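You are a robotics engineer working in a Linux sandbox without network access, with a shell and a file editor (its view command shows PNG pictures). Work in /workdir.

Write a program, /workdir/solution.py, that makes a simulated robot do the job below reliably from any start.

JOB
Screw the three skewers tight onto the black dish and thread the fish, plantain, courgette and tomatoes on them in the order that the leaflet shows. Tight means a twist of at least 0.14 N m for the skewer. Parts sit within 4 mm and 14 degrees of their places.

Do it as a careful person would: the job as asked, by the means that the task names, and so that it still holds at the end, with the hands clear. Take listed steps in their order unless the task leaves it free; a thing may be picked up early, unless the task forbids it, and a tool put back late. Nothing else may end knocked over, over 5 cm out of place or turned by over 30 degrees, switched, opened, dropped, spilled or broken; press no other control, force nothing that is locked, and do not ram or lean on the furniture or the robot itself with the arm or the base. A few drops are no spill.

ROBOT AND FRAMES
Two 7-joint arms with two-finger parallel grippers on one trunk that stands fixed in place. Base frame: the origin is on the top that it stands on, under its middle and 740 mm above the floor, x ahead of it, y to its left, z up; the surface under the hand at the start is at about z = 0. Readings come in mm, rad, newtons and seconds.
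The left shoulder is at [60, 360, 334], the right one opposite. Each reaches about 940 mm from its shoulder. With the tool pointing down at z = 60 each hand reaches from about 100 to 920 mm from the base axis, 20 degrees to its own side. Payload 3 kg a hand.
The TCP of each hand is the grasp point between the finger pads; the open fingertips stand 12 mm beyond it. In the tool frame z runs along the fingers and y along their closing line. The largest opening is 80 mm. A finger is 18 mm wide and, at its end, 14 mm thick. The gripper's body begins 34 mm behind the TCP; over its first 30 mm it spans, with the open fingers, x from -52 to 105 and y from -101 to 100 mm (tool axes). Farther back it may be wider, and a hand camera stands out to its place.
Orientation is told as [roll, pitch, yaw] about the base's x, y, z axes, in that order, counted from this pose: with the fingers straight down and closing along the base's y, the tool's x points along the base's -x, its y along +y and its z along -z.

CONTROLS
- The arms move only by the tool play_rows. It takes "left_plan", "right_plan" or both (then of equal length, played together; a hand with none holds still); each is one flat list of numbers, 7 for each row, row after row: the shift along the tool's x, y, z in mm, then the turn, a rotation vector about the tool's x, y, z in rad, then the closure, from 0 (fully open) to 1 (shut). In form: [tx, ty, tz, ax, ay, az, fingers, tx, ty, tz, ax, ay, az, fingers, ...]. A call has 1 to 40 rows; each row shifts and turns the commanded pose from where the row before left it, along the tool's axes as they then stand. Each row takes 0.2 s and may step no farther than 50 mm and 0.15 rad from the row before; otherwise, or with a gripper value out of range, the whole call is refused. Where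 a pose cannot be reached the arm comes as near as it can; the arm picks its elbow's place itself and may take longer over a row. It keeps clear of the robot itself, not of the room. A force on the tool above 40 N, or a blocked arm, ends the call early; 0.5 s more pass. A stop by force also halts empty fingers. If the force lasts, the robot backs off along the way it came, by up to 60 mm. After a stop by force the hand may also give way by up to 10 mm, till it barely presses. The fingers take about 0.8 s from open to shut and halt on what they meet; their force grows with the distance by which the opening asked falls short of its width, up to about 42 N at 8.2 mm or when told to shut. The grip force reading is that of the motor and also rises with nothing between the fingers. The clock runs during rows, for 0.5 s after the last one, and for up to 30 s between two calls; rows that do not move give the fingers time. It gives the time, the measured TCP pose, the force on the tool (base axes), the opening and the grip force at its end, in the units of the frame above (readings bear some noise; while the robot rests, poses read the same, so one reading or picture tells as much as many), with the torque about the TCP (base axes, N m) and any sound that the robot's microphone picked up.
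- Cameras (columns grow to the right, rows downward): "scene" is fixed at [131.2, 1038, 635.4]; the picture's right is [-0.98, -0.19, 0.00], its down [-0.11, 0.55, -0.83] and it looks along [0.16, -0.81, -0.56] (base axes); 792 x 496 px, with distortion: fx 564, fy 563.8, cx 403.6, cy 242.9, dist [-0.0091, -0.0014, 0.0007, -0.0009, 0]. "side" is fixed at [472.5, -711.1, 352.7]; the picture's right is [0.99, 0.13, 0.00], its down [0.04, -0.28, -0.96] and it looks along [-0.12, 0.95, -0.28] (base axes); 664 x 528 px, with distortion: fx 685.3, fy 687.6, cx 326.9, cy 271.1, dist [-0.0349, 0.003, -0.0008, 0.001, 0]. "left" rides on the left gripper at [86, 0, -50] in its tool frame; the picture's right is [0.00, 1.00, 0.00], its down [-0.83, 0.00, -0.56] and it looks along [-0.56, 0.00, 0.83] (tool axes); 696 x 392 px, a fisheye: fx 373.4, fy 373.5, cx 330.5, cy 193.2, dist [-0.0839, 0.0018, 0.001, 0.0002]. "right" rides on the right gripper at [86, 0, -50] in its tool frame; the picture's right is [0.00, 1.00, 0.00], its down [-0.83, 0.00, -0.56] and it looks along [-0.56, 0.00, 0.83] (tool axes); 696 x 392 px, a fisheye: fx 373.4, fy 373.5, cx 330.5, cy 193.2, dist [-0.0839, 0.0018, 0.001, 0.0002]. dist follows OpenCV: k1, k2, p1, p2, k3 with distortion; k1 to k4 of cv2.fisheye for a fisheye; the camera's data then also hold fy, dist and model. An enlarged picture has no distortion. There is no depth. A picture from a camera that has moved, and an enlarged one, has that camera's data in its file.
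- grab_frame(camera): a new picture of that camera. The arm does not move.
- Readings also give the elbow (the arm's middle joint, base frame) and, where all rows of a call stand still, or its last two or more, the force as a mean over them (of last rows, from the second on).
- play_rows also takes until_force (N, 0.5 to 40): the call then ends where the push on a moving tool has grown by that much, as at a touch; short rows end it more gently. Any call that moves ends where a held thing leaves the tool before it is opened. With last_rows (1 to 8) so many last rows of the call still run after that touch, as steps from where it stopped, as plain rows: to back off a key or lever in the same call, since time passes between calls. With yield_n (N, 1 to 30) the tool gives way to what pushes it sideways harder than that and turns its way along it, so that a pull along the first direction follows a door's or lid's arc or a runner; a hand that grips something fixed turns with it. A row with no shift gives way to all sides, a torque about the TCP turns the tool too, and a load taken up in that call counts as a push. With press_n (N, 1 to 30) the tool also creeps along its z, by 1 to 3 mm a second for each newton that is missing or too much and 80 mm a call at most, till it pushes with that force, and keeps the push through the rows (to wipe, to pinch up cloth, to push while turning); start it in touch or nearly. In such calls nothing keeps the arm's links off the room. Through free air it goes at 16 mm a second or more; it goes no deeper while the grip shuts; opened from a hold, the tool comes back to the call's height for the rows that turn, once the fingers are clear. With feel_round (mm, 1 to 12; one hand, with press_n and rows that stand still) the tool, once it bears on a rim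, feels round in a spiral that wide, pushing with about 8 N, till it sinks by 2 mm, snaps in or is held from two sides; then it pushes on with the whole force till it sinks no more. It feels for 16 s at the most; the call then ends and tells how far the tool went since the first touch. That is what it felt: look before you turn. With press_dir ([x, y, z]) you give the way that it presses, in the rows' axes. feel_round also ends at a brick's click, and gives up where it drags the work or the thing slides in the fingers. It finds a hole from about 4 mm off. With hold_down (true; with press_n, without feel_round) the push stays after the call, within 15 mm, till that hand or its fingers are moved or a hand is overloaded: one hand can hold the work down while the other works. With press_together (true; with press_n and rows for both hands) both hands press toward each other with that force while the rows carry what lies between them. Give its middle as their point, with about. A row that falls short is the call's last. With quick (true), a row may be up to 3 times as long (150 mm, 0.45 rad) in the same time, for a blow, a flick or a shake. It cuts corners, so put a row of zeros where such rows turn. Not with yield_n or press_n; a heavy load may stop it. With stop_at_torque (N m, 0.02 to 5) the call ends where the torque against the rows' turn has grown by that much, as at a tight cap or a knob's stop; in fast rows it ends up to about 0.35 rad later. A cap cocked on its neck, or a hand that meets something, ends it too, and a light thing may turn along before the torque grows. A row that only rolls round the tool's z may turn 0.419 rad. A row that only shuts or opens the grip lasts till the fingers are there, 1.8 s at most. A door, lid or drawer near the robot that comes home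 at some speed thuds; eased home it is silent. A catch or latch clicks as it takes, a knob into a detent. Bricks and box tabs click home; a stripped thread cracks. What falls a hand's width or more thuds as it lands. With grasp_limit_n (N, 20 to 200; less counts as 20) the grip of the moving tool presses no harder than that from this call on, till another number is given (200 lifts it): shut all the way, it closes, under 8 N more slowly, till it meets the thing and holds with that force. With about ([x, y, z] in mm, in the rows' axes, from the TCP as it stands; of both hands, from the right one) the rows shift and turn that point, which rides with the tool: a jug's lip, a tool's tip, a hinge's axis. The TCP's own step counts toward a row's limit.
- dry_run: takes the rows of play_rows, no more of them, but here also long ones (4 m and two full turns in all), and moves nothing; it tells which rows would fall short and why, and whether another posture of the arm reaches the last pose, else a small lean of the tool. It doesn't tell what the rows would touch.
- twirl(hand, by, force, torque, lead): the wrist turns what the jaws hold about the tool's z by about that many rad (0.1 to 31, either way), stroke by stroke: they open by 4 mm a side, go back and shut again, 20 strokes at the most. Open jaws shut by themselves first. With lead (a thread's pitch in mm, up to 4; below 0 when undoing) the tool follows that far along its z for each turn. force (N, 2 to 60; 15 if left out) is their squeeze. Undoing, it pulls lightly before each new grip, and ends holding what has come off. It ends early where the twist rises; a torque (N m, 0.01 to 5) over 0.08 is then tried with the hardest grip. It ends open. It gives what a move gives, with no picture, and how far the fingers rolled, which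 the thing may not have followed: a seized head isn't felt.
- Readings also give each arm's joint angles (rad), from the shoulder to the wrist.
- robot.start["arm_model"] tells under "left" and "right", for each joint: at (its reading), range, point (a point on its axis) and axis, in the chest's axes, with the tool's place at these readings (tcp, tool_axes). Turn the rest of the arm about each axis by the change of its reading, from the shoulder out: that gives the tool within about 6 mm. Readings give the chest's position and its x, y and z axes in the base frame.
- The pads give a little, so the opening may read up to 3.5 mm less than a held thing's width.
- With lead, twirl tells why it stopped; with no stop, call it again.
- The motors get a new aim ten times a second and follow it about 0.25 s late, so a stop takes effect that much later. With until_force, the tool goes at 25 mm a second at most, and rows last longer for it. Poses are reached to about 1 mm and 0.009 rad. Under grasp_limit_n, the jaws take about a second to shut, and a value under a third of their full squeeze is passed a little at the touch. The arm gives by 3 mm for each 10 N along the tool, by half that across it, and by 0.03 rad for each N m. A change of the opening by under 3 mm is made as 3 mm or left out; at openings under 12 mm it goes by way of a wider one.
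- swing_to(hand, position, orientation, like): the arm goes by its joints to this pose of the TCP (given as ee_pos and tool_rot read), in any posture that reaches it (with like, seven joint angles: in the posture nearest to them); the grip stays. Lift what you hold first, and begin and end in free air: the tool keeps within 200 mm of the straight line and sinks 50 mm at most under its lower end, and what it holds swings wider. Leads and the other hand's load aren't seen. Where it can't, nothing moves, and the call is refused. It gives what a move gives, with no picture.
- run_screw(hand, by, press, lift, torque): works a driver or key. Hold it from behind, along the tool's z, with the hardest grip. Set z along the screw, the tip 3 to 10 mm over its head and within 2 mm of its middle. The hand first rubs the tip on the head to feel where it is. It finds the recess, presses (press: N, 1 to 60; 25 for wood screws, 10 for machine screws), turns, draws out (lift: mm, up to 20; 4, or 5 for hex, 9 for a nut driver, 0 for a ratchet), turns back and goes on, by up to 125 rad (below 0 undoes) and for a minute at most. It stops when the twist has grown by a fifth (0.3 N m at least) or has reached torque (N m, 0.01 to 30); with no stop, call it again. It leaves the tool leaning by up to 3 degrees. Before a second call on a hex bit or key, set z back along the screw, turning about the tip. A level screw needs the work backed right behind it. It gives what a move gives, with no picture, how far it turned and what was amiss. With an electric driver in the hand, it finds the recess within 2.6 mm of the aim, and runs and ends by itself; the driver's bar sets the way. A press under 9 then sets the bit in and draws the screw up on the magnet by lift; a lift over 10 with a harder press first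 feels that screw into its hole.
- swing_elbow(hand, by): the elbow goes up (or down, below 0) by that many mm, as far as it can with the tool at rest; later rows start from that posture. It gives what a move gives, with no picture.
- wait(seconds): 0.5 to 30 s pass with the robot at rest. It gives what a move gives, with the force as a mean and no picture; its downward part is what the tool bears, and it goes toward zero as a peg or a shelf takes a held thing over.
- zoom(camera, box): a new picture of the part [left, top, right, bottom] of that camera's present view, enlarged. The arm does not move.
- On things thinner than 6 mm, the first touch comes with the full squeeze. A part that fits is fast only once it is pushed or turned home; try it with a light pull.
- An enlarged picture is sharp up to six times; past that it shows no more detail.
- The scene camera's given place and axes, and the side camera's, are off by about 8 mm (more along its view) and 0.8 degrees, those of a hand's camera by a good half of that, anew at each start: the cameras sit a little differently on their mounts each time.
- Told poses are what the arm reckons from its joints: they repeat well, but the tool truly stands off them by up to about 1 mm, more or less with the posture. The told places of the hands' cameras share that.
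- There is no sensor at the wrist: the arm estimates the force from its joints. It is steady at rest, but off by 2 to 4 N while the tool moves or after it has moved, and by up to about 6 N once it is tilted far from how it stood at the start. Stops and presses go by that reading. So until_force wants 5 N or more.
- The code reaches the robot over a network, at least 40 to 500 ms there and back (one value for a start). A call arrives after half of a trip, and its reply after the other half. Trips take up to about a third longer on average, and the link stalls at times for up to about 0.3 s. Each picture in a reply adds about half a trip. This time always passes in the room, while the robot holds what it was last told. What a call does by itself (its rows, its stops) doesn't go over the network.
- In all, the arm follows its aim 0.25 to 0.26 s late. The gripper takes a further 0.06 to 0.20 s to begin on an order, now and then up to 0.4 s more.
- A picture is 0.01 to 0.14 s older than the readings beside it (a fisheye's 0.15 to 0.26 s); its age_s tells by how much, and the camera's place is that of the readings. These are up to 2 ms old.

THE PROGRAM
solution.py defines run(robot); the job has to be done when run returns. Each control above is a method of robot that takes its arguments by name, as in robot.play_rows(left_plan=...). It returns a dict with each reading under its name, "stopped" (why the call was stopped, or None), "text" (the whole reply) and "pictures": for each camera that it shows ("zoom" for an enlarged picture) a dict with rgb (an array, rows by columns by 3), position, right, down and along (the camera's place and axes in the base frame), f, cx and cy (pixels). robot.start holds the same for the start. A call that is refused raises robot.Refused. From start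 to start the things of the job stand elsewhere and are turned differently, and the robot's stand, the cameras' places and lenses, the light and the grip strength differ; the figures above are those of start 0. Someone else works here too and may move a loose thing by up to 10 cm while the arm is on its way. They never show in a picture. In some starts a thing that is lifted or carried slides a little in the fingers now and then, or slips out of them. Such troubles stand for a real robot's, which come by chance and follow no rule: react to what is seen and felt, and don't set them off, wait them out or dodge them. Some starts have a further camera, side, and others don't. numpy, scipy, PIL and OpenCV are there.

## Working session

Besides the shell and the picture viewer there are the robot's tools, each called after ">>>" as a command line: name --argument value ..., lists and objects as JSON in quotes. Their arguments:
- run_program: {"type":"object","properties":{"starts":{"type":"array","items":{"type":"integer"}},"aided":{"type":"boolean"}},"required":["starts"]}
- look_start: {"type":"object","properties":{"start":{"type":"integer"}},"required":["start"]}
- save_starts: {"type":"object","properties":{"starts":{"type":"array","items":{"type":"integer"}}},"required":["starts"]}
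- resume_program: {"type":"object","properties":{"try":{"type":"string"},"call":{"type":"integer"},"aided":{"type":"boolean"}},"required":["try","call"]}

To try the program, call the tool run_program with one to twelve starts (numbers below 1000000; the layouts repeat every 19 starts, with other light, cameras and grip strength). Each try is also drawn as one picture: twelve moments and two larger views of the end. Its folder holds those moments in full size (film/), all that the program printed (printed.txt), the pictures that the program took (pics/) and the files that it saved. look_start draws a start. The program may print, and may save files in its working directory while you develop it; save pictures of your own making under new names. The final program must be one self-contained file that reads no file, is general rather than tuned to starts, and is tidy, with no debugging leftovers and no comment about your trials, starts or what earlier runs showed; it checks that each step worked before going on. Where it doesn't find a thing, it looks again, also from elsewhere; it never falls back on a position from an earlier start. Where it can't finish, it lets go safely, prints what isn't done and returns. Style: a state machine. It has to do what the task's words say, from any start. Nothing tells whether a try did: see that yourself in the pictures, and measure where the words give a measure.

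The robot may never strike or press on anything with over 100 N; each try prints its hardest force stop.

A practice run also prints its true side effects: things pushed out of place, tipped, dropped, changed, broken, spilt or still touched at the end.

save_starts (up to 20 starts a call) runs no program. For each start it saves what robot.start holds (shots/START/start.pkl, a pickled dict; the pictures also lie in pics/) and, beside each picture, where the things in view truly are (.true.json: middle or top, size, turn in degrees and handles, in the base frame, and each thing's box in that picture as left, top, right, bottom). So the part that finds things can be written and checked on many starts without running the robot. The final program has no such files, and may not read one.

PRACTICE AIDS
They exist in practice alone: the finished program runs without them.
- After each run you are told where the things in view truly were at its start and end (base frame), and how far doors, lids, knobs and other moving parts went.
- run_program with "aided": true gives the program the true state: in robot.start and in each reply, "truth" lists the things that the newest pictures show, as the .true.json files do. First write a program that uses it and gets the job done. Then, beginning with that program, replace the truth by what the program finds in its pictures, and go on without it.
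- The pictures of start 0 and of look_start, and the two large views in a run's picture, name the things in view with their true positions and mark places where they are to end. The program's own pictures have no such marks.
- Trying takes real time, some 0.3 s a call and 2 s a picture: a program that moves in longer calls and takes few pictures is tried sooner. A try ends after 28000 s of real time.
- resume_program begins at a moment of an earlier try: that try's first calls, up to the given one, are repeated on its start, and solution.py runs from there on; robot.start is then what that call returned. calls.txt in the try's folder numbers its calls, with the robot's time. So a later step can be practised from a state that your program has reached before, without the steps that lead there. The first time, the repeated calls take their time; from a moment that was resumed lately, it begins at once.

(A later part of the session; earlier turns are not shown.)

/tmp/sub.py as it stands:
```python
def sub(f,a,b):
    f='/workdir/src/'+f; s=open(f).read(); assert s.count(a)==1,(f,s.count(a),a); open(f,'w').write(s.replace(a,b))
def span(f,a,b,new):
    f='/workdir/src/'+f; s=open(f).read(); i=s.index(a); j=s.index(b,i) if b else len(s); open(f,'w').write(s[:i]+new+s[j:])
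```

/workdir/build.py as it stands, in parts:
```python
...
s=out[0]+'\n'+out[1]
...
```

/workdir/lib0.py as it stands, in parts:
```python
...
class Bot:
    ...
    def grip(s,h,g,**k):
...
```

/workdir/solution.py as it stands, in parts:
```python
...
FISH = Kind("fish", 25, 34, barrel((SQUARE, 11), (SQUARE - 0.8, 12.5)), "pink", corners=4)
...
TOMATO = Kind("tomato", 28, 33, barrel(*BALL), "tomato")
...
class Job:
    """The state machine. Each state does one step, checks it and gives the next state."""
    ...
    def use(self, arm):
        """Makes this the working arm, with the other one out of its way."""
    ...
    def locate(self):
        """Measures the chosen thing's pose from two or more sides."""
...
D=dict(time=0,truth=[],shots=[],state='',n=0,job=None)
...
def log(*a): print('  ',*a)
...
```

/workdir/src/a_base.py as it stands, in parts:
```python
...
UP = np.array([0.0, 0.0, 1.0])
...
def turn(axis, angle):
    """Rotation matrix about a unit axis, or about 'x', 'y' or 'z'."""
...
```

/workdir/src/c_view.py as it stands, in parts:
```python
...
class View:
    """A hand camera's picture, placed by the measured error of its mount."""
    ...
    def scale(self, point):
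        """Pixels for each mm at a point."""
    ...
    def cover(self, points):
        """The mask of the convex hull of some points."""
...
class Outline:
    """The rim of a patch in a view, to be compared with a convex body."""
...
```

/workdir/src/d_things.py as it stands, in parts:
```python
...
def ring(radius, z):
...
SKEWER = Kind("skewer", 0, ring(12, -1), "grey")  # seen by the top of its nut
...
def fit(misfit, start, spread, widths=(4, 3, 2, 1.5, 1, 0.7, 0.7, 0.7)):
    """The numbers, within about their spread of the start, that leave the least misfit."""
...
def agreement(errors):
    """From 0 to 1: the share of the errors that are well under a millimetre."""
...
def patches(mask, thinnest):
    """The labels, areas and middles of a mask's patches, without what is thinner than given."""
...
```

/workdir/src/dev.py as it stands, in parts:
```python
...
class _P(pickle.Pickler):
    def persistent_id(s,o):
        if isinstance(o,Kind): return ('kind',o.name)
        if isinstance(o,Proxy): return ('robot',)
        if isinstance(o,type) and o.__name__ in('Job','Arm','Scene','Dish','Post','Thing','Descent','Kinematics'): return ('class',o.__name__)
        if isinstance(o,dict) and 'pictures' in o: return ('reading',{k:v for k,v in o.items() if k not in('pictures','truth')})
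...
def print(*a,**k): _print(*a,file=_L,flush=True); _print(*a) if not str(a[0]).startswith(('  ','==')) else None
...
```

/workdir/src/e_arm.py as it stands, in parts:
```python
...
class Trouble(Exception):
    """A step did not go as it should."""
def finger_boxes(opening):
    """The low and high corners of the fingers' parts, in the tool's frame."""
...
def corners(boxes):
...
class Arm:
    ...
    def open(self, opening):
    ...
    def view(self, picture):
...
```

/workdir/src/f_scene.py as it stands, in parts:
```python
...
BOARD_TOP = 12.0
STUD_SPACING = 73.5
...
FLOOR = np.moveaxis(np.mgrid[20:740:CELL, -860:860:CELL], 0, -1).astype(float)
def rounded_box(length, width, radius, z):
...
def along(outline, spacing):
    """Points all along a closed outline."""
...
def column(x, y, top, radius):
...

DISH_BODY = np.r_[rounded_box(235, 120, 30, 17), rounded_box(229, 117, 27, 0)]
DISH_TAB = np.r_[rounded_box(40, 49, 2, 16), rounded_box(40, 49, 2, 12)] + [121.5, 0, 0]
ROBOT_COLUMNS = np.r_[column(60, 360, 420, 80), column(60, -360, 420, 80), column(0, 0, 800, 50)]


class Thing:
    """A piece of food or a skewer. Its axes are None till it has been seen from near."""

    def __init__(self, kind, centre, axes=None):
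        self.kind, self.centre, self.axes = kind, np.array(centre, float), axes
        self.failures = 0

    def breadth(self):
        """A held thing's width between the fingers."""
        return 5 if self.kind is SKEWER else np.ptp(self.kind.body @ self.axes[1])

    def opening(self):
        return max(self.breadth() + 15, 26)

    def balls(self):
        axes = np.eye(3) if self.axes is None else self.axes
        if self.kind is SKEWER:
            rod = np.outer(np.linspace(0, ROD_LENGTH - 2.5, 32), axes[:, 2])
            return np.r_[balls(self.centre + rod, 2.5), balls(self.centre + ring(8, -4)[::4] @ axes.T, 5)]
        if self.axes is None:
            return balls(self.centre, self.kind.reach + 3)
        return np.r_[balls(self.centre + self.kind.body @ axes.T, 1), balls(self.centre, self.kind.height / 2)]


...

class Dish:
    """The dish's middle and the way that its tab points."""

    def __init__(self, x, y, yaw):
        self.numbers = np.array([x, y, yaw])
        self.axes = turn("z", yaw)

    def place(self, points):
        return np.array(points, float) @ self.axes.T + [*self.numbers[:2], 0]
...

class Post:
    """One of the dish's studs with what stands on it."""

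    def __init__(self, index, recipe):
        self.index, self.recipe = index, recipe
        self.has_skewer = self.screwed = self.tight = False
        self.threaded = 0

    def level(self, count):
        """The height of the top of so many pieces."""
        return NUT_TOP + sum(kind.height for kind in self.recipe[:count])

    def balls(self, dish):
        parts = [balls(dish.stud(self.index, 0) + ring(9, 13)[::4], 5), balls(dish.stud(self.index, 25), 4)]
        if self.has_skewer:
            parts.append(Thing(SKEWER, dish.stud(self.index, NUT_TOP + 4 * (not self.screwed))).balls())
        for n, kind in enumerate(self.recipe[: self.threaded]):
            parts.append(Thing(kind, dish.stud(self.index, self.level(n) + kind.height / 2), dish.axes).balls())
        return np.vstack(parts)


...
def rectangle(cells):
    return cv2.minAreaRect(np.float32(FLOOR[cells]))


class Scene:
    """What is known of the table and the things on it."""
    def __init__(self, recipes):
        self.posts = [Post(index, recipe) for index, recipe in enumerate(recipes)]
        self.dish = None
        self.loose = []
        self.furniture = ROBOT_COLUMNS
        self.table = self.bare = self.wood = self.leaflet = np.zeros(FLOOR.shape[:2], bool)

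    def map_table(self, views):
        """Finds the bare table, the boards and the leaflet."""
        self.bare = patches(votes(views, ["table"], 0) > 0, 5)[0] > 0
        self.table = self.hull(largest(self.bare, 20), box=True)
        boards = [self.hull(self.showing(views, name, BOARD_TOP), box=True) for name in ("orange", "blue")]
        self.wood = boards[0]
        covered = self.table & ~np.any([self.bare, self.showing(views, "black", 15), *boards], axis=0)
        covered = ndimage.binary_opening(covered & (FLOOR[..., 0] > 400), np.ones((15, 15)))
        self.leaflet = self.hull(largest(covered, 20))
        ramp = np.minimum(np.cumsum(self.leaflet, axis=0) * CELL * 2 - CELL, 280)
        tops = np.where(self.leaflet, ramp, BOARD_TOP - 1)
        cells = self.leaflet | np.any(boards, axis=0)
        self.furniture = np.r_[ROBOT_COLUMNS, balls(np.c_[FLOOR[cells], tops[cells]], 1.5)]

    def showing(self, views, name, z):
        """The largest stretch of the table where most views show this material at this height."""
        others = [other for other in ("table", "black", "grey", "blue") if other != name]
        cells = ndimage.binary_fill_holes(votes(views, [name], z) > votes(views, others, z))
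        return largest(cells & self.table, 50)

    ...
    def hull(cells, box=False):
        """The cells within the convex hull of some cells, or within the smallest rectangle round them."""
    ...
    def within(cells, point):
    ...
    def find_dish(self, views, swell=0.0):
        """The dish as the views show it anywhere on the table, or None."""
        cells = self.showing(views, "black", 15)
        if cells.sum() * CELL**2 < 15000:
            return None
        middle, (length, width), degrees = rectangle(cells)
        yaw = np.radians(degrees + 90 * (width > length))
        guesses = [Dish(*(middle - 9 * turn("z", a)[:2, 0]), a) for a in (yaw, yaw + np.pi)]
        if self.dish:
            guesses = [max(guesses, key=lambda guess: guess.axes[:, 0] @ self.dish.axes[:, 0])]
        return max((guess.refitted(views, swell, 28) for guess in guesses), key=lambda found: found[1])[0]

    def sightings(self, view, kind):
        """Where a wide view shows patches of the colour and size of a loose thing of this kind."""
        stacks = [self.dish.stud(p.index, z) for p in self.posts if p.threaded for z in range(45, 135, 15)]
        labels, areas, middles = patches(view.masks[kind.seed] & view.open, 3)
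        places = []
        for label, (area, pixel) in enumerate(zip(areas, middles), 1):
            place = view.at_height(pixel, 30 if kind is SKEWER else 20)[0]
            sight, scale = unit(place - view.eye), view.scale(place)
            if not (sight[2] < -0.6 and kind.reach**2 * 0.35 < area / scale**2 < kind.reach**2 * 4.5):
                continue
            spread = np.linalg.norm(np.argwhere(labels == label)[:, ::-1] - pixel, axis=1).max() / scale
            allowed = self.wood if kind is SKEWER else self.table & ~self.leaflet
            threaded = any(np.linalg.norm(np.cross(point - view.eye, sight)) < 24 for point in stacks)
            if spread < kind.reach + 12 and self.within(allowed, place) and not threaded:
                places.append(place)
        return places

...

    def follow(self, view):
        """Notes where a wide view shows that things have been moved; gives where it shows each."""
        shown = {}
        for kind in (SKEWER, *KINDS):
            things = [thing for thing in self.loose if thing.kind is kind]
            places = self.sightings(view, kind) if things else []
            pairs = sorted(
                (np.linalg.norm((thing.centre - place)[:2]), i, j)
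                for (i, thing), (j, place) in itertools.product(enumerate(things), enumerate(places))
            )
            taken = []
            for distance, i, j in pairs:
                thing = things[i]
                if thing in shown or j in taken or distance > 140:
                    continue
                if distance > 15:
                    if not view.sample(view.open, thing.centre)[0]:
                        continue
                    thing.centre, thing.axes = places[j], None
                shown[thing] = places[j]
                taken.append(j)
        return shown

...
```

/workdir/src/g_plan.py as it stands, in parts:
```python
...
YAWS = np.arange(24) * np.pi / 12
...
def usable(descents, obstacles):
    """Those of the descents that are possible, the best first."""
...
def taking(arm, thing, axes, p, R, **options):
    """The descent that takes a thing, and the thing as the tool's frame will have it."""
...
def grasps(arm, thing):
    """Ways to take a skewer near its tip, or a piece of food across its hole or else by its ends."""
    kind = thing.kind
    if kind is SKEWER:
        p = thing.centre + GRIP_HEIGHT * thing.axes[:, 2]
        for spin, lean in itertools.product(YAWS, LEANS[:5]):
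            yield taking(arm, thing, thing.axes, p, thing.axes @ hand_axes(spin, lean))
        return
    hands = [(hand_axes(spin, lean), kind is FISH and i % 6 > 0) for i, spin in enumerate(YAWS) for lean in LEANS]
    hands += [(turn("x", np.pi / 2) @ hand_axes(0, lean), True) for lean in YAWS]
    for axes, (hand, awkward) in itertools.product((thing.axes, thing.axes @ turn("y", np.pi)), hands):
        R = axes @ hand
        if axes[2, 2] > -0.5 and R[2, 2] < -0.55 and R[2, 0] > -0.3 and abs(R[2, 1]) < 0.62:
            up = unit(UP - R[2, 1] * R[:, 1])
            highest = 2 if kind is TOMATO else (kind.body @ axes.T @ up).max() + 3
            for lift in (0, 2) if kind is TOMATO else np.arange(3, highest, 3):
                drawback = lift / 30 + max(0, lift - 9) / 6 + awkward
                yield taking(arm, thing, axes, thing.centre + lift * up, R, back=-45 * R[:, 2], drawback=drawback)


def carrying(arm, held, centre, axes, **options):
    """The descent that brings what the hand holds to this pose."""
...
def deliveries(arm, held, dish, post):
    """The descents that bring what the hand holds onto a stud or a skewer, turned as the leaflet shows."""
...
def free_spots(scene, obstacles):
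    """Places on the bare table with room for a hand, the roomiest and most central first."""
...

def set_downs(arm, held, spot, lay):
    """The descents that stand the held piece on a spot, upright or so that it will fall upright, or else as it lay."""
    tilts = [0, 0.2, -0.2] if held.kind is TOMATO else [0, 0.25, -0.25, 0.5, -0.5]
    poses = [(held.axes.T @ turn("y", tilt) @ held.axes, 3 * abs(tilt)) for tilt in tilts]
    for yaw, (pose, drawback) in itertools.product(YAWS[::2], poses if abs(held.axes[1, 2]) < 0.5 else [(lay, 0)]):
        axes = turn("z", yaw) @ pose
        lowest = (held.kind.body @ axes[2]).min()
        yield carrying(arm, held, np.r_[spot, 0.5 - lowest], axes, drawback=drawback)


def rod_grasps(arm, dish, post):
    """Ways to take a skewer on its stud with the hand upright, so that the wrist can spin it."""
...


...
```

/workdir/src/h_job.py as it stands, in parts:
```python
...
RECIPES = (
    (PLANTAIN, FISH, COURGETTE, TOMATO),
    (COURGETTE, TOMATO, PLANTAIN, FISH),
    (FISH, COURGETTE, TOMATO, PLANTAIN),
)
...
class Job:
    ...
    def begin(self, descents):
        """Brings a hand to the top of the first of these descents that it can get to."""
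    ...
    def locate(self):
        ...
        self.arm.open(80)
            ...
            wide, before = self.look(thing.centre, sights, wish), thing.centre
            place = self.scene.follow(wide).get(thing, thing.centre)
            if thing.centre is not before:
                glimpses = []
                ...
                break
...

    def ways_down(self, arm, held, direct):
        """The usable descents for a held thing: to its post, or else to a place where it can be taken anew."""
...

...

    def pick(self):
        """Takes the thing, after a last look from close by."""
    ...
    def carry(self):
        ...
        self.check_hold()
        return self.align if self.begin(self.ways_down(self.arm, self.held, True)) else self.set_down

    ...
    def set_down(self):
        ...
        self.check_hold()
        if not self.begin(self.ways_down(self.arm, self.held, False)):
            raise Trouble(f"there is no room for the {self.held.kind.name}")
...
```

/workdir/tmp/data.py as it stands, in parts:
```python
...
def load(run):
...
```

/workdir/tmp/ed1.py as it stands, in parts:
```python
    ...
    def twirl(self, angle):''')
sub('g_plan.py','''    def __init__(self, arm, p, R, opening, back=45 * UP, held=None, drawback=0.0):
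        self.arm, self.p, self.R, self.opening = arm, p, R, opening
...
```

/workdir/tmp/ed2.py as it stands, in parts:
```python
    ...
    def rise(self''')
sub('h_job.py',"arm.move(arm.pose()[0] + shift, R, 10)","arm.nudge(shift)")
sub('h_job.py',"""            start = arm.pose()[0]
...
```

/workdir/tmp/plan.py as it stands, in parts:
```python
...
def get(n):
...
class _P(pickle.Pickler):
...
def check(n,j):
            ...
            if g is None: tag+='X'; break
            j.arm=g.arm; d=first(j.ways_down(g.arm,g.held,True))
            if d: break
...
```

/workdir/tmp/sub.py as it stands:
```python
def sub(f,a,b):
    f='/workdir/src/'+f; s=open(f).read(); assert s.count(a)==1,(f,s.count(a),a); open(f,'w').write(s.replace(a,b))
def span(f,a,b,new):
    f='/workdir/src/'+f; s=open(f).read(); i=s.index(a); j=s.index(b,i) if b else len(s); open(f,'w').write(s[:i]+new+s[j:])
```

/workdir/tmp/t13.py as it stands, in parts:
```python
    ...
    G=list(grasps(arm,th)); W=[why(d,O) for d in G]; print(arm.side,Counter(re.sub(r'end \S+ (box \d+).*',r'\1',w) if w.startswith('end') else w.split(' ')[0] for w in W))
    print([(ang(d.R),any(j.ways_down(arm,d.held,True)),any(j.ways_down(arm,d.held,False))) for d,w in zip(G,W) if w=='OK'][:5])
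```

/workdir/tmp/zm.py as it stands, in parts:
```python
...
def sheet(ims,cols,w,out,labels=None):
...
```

View /workdir/tmp/a.png

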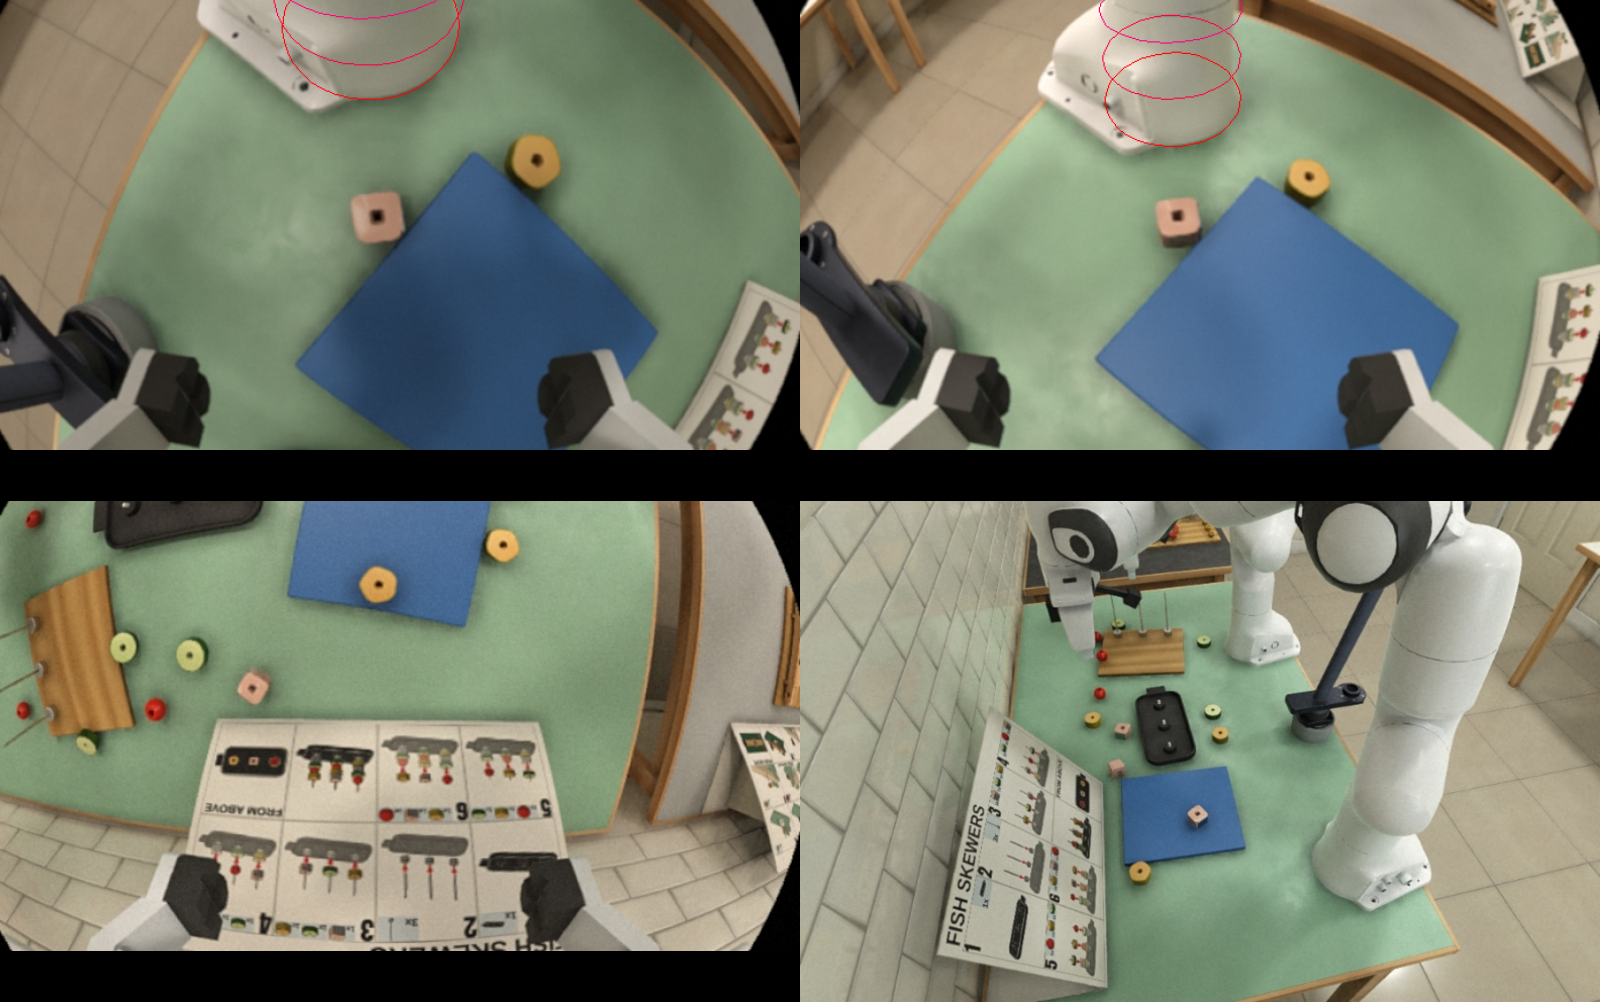

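```bash
cd /workdir/tmp; cp -r ../src src_c5a; cat > ed3.py <<'EOF'
from sub import *
span('f_scene.py','class Dish:','class Post:','''class Slab:
    """A flat thing of a known shape on the table: its middle and the way of its long side."""

    def __init__(self, x, y, yaw):
        self.numbers = np.array([x, y, yaw])
        self.axes = turn("z", yaw)

    def place(self, points):
        return np.array(points, float) @ self.axes.T + [*self.numbers[:2], 0]

    def outline(self, view, within):
        """The rim of the patch of its colour, as far as that lies near where its rim should."""
        grown, shrunk = (along(rounded_box(*np.add(self.size, 2 * d), 30, 12), 20) for d in (within, -within))
        band = view.cover(self.place(grown)) & ~view.cover(self.place(shrunk))
        labels, areas, _ = patches(view.masks[self.colour], 3)
        patch = np.isin(labels, 1 + np.flatnonzero(areas > 1000 * view.scale(self.place(0 * UP)) ** 2))
        return Outline(view, ndimage.binary_fill_holes(patch), band & view.open, 240)

    def misfit(self, outline, swell):
        """The swell is how many pixels the patch looks larger all round than it is."""
        errors = np.min([outline.misfit(self.place(body)) for body in self.bodies], axis=0)
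        return errors - swell / outline.view.scale(self.place(0 * UP))

    def refitted(self, views, swell, within):
        """The thing as the views show it, and how well they agree on it."""
        outlines = [o for o in (self.outline(view, within) for view in views) if len(o.pixels) > 100]
        if not outlines:
            return self, 0.0

        def misfit(numbers):
            return np.concatenate([type(self)(*numbers).misfit(outline, swell) for outline in outlines])

        numbers = fit(misfit, self.numbers, [8, 8, 0.08])
        return type(self)(*numbers), agreement(misfit(numbers))


class Dish(Slab):
    """The black dish, whose own x points to its tab."""

    colour, size = "black", (235, 120)
    bodies = (
        np.r_[rounded_box(235, 120, 30, 17), rounded_box(229, 117, 27, 0)],
        np.r_[rounded_box(40, 49, 2, 16), rounded_box(40, 49, 2, 12)] + [121.5, 0, 0],
    )

    def stud(self, index, z):
        return self.place([(index - 1) * STUD_SPACING, 0, z])

    def balls(self):
        rim = np.r_[along(rounded_box(230, 115, 28, 15), 4), along(self.bodies[1][:28], 4) - [0, 0, 2]]
        bottom = [(x, y, 2) for x in range(-104, 105, 8) for y in range(-48, 49, 8)]
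        return np.r_[balls(self.place(rim), 2.5), balls(self.place(bottom), 4)]


class WoodenBoard(Slab):
    colour, size = "orange", (240, 210)
    bodies = (np.r_[rounded_box(*size, 1, BOARD_TOP), rounded_box(*size, 1, 0)],)

    def balls(self):
        top = [(x, y, BOARD_TOP - 2) for x in range(-114, 115, 6) for y in range(-99, 100, 6)]
        return balls(self.place(np.r_[along(rounded_box(237, 207, 1, BOARD_TOP - 2), 3), top]), 1.5)

    def covers(self, point):
        return (abs((point - self.place(0 * UP)) @ self.axes)[:2] < np.divide(self.size, 2)).all()


class BlueBoard(WoodenBoard):
    colour = "blue"


''')
span('f_scene.py','DISH_BODY =','class Thing','''ROBOT_COLUMNS = np.r_[
    column(60, 360, 420, 66),
    column(60, -360, 420, 66),
    column(0, 0, 800, 50),
    balls([(60, side * 360, z) for side in (1, -1) for z in (0, 260, 334)], 76),
]


''')
span('f_scene.py','''        boards = [self.hull(''','''        covered = self.table''','''        boards = [self.showing(views, board.colour, BOARD_TOP) for board in (WoodenBoard, BlueBoard)]
        if not all(cells.any() for cells in boards):
            raise Trouble("a board is not to be seen")
        self.boards = [
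            board(*rectangle(cells)).refitted(views, 0, 14)[0] for board, cells in zip((WoodenBoard, BlueBoard), boards)
        ]
''')
sub('f_scene.py','''self.showing(views, "black", 15), *boards]''','''self.showing(views, "black", 15), *map(self.hull, boards)]''')
span('f_scene.py','''        tops = np.where(self.leaflet''','''    def showing(''','''        leaflet = balls(np.c_[FLOOR[self.leaflet], ramp[self.leaflet]], 1.5)
        self.furniture = np.vstack([ROBOT_COLUMNS, leaflet, *(board.balls() for board in self.boards)])

''')
sub('f_scene.py','''    return cv2.minAreaRect(np.float32(FLOOR[cells]))''','''    """The middle of the smallest rectangle round some cells, and the way of its long side."""
    middle, (length, width), degrees = cv2.minAreaRect(np.float32(FLOOR[cells]))
    return *middle, np.radians(degrees + 90 * (width > length))''')
sub('f_scene.py','''        middle, (length, width), degrees = rectangle(cells)
        yaw = np.radians(degrees + 90 * (width > length))
''','''        *middle, yaw = rectangle(cells)
''')
sub('f_scene.py',"self.table = self.bare = self.wood = self.leaflet","self.table = self.bare = self.leaflet")
sub('f_scene.py',"        self.loose = []\n","        self.boards, self.loose = [], []\n")
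sub('f_scene.py',"allowed = self.wood if kind is SKEWER else self.table & ~self.leaflet","allowed = self.boards[0].covers(place) if kind is SKEWER else self.within(self.table & ~self.leaflet, place)")
sub('f_scene.py',"self.within(allowed, place) and not","allowed and not")
sub('dev.py',"'Dish','Post'","'Dish','WoodenBoard','BlueBoard','Post'")
EOF
python ed3.py; cat > t16.py <<'EOF'
from plan import *
import os,json; os.chdir('/workdir')
for r in sorted(glob.glob('runs/01[45]_*')):
    d=dviews(r)
    def mk2(s):
        v=View(s['pic'],s['R'],s['mount'],s['T']); padded=finger_boxes(80)+[[-3],[3]]
        v.open=~np.any([v.cover(s['p']+b@s['R'].T) for b in corners(padded)],axis=0); return v
    V=[mk2(s) for s in d['shots'] if s['tag']=='survey']; sc=Scene(RECIPES); sc.map_table(V); o=[]
    for b in sc.boards:
        O=[x for x in (b.outline(v,14) for v in V) if len(x.pixels)>100]
        f=lambda x:np.concatenate([k.misfit(Slab(*x[:3]).place(np.r_[rounded_box(*x[3:],1,12),rounded_box(*x[3:],1,0)])) for k in O])
        x=fit(f,np.r_[b.numbers,240,210],[5,5,.05,5,5]); o.append((len(O),(x-np.r_[b.numbers,0,0]).round(1),round(agreement(f(x)),2)))
    print(r[-2:],*o[0],*o[1])
c=json.load(open('/workdir/shots/2/pics/000_scene.json')); 
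for u in ((482,195),(560,190),(506,225)):
    ray=np.array(c['along'])+np.array(c['right'])*(u[0]-c['cx'])/c['f']+np.array(c['down'])*(u[1]-c['cy'])/c['f']; print((c['position']-ray*c['position'][1]/ray[1]).round())
EOF
python t16.py
```

```text
20 4 [  0.    0.4  -0.  236.2 206.8] 0.41 4 [ -1.4   1.2  -0.  236.1 205.6] 0.34
21 3 [ -0.7   1.    0.  237.  206.7] 0.46 4 [ -0.8  -0.6   0.  237.  206.2] 0.52
22 4 [ -0.5   0.1   0.  237.2 207.1] 0.42 4 [  0.7   0.   -0.  237.1 205.6] 0.45
26 3 [  1.1   0.4   0.  236.2 208.2] 0.5 4 [  0.5  -0.3   0.  237.7 206.8] 0.61
27 3 [  0.4  -1.    0.  237.6 205.8] 0.34 4 [  0.7   0.2   0.  237.4 207.5] 0.3
30 4 [ -0.1   0.8   0.  237.  207.1] 0.29 4 [  1.   -0.7   0.  236.6 205.5] 0.39
32 4 [ -0.7   0.2   0.  236.4 209.5] 0.44 4 [ -0.8   0.4   0.  237.6 207.2] 0.35
36 3 [  1.4   0.1   0.  236.4 209. ] 0.43 4 [  1.1  -0.2  -0.  236.6 205.8] 0.46
37 4 [  0.3   0.2   0.  236.2 206.2] 0.32 4 [ -0.4  -1.2  -0.  237.2 205.9] 0.31
38 4 [ -1.    0.1  -0.  236.3 207.7] 0.28 4 [  1.7  -0.3  -0.  235.8 206.6] 0.43
[ 76.   0. 131.]
[-125.    0.  107.]
[-4.  0. 15.]
```

```bash
cd /workdir/tmp; sed -i 's/"orange", (240, 210)/"orange", (238, 208)/; s/rounded_box(237, 207, 1/rounded_box(235, 205, 1/' ../src/f_scene.py; cat > t17.py <<'EOF'
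from ld import *
from zm import sheet
import json
ims=[];lab=[]
for n in (0,1,2,3,4,5,9,12):
    for cam in ('scene',):
        f='/workdir/shots/%d/pics/000_%s'%(n,cam); c=json.load(open(f+'.json')); im=cv2.imread(f+'.png')[...,::-1].copy()
        def px(P):
            l=(np.array(P,float)-c['position'])@np.column_stack([c['right'],c['down'],c['along']]); return l[...,:2]/l[...,2:]*c['f']+[c['cx'],c['cy']]
        u=px([0,0,100]).astype(int); k=3; big=cv2.resize(im,None,fx=k,fy=k)
        for z in (0,120): cv2.polylines(big,[np.int32(k*px(ring(50,z)))],True,(255,0,0),1)
        big=np.pad(big,((300,300),(300,300),(0,0))); ims.append(big[u[1]*k:u[1]*k+600,u[0]*k:u[0]*k+600]); lab.append(str(n))
sheet(ims,4,380,'/workdir/tmp/a.png',lab)
EOF
python t17.py
```

```text
(no output)
```

View /workdir/tmp/a.png

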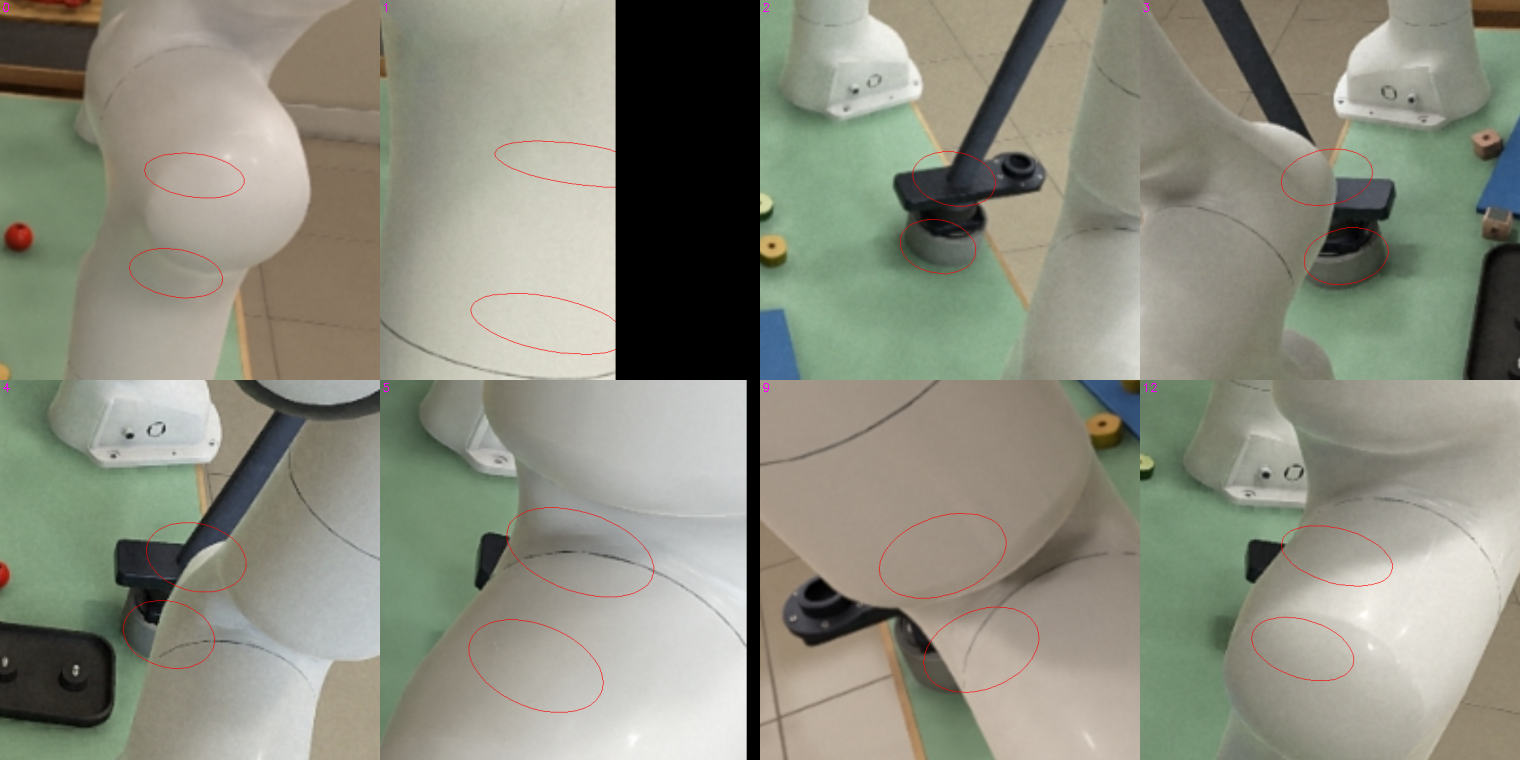

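```bash
cd /workdir/tmp; cat > ed3.py <<'EOF'
from sub import *
span('f_scene.py','ROBOT_COLUMNS =','class Thing','''ROBOT_COLUMNS = np.r_[
    column(60, 360, 420, 66),
    column(60, -360, 420, 66),
    balls([(60, side * 360, z) for side in (1, -1) for z in (0, 260, 334)], 76),
    column(0, 0, 100, 52),  # the stand between the arms, its plate and its pole
    balls([(x, y, 103) for x in (30, 57) for y in (-16, 16)], 24),
    column(-25, 0, 800, 45),
]


''')
EOF
python ed3.py; export OMP_NUM_THREADS=1; python plan.py make >/dev/null; python plan.py 0 1 2 3 7 > o1.txt & python plan.py 8 11 13 17 18; wait; cat o1.txt
```

```text
8 sR99 sR99 sR99 pR cR fR tR cR fL pL tL cR pR fRs tL 10s
11 sR99 sR99 sR99 pR cR fL tL cL fL pL tL cR tR pL fR 8s
13 sL69 sL65 sL99 fL cL pL cL tL fLs tL cL pR fRs tL pR 22s
17 sR69 sR99 sR66 pR cR fR fR tR cR pR cR tL tL fR pR 11s
18 sL99 sR99 sR99 cR pR fLss tL cL fL pL cR tR tR pR fR 15s
0 sL99 sL67 sR99 cR fL pL cL tL fL tL cL pR pR tL fL 10s
1 sR99 sR99 sR91 pR cR fR fR tRX[ 442. -147.] tR cR cR pL tL fL pR tRX[ 442. -147.] STUCK 8s
2 sR99 sR99 sR99 pR cR fRss fR tR cR pR tR cL pL fL tR 15s
3 sR69 sR99 sR68 pR cR fL cL fLs tR cR tR pL fRs tR pRs 22s
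7 sR69 sR99 sR66 pR cR fR fR tR cR cR pL tR fL tR pL 12s
```

```bash
cd /workdir/tmp; cat > ed3.py <<'EOF'
from sub import *
span('g_plan.py','''            highest = 2 if''','''                yield taking(arm, thing, axes''','''            best, highest = (0, 8) if kind is TOMATO else (6, (kind.body @ axes.T @ up).max() + 3)
            for lift in np.arange(best / 2, highest, 2 if kind is TOMATO else 3):
                drawback = lift / 30 + max(0, lift - best - 3) / 4 + awkward
''')
EOF
python ed3.py; export OMP_NUM_THREADS=1; python plan.py 1; python t13.py 1 442 -147; cd ..; cat > tmp/e5.py <<'EOF'
_choose=Job.choose
def choose(s):
    if not D.get('all'):
        D['all']=1; D['state']='locate'
        for t in sorted(s.scene.loose,key=lambda t:t.centre[1]):
            s.thing=t; s.use(s.arms[int(t.centre[1]<0)]); log('LOCATE',t.kind.name,t.centre.round())
            try: s.locate()
            except Trouble as e: print('locate',e)
        s.thing=None
        with open('all.pkl','wb') as o: _P(o).dump(s)
    return _choose(s)
choose.__name__='choose'
Job.choose=choose
EOF
python build.py dev; cat tmp/e5.py >> solution.py
```

```text
1 sR99 sR99 sR91 pR cR fR fR tL cL pL tL cR tR fL pR 8s
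[ 442.1  -146.72   14.76] [0.08 0.91 0.41]
left Counter({'box 2': 94, 'box 0': 86, 'box 4': 52, 'box 5': 36, 'OK': 8, 'top': 7, 'box 6': 7, 'arm': 2})
[('yaw -98 lean 9 roll 7', False, False), ('yaw -92 lean -10 roll -6', True, True), ('yaw -92 lean -1 roll -6', False, True), ('yaw -92 lean -1 roll -6', False, True), ('yaw -92 lean 9 roll -6', False, False)]
right Counter({'box 2': 94, 'box 0': 86, 'box 4': 52, 'box 5': 36, 'OK': 10, 'box 6': 7, 'top': 6, 'way': 1})
[('yaw 82 lean 5 roll -7', False, False), ('yaw 82 lean -9 roll -7', False, False), ('yaw 88 lean 6 roll 6', False, False), ('yaw 88 lean 6 roll 6', False, False), ('yaw 88 lean -9 roll 6', False, False)]
1777 lines
```

```bash
cd /workdir/tmp; cat > ed3.py <<'EOF'
from sub import *
span('g_plan.py','def set_downs(','def rod_grasps(','''def upright(held):
    """The poses in which a held piece stands, or will fall upright, each with its drawback."""
    tilts = [0, 0.2, -0.2] if held.kind is TOMATO else [0, 0.25, -0.25, 0.5, -0.5]
    return [(held.axes.T @ turn("y", t) @ held.axes, 3 * abs(t)) for t in tilts if abs(held.axes[1, 2]) < 0.1]


def set_downs(arm, held, spot, poses):
    """The descents that put the held piece on a spot, in one of these poses but turned any way round."""
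    for yaw, (pose, drawback) in itertools.product(YAWS[::2], poses):
        axes = turn("z", yaw) @ pose
        lowest = (held.kind.body @ axes[2]).min()
        yield carrying(arm, held, np.r_[spot, 0.5 - lowest], axes, drawback=drawback)


''')
span('h_job.py','    def ways_down(','    def pick(','''    def to_post(self, arm, held):
        """The usable descents that bring a held thing onto its post."""
        scene = self.scene
        return usable(deliveries(arm, held, scene.dish, self.post), scene.obstacles(self.post, self.thing))

    def to_stand(self, arm, held):
        """Those that stand it where it can be taken anew: a skewer on its peg, a piece on the bare table."""
        if held.kind is not SKEWER:
            return self.to_table(arm, held, upright(held))
        descents = (carrying(arm, held, self.thing.centre, turn("z", yaw)) for yaw in YAWS)
        return usable(descents, self.scene.obstacles(self.thing))

    def to_table(self, arm, held, poses=None):
        """Those that put it on the bare table, as it lay unless poses are given."""
        obstacles = self.scene.obstacles(self.thing)
        for spot in free_spots(self.scene, obstacles):
            yield from usable(set_downs(arm, held, spot, [(self.lay, 0)] if poses is None else poses), obstacles)

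    def good_grasps(self):
        """The usable grasps from which the thing can be brought to its post, then those that lead to a new grip."""
        obstacles, verdicts = self.scene.obstacles(self.thing), {}
        arms = sorted(self.arms, key=lambda arm: arm is not self.arm)
        for ways, arm in itertools.product((self.to_post, self.to_stand, self.to_table), arms):
            for grasp in usable(grasps(arm, self.thing), obstacles):
                held = grasp.held
                shape = held.axes if held.kind is FISH else held.axes[:, 2]
                key = ways, arm, tuple(shape.round(1).ravel()), held.centre.round(-1).sum()
                if key not in verdicts:
                    verdicts[key] = any(ways(arm, held))
                if verdicts[key]:
                    yield grasp

''')
sub('h_job.py',"self.begin(self.ways_down(self.arm, self.held, True))","self.begin(self.to_post(self.arm, self.held))")
sub('h_job.py',"if not self.begin(self.ways_down(self.arm, self.held, False)):","if not any(self.begin(ways(self.arm, self.held)) for ways in (self.to_stand, self.to_table)):")
sub('h_job.py',"[(self.lay, 0)]","[(self.thing.axes, 0)]")
sub('f_scene.py','''    def follow(self, view):
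        """Notes where a wide view shows that things have been moved; gives where it shows each."""''','''    def follow(self, view, in_hand=None):
        """Notes where a wide view shows that things have been moved; gives where it shows each."""''')
sub('f_scene.py',"if thing.kind is kind]\n            places","if thing.kind is kind and thing is not in_hand]\n            places")
sub('h_job.py',"self.scene.follow(wide)\n","self.scene.follow(wide, self.thing)\n")
EOF
python ed3.py; sed -i 's/j.ways_down(g.arm,g.held,True)/j.to_post(g.arm,g.held)/; s/first(j.ways_down(g.arm,g.held,False)); tag+=.s./first(j.to_stand(g.arm,g.held)); tag+="s" if d else "a"; d=d or first(j.to_table(g.arm,g.held))/' plan.py; sed -i 's/j.ways_down(arm,d.held,True)/j.to_post(arm,d.held)/; s/j.ways_down(arm,d.held,False)/j.to_stand(arm,d.held)/' ld.py t13.py; export OMP_NUM_THREADS=1; python plan.py 1 2 3 18; cd ..; python build.py dev; cat tmp/e5.py >> solution.py
```

```text
1 sR99 sR99 sR91 pR cR fR fR tL cL pL tL cR tR fL pR 8s
2 sR99 sR99 sR99 pR cR fRs fR tR cR pR tR cL pL fL tR 9s
3 sR69 sR99 sR68 pR cR fL cL fLs tR cR tR pL fRs tR pRs 22s
18 sL99 sR99 sR99 cR pR fLs tL cL fL pL cR tR tR pR fR 10s
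1788 lines
```

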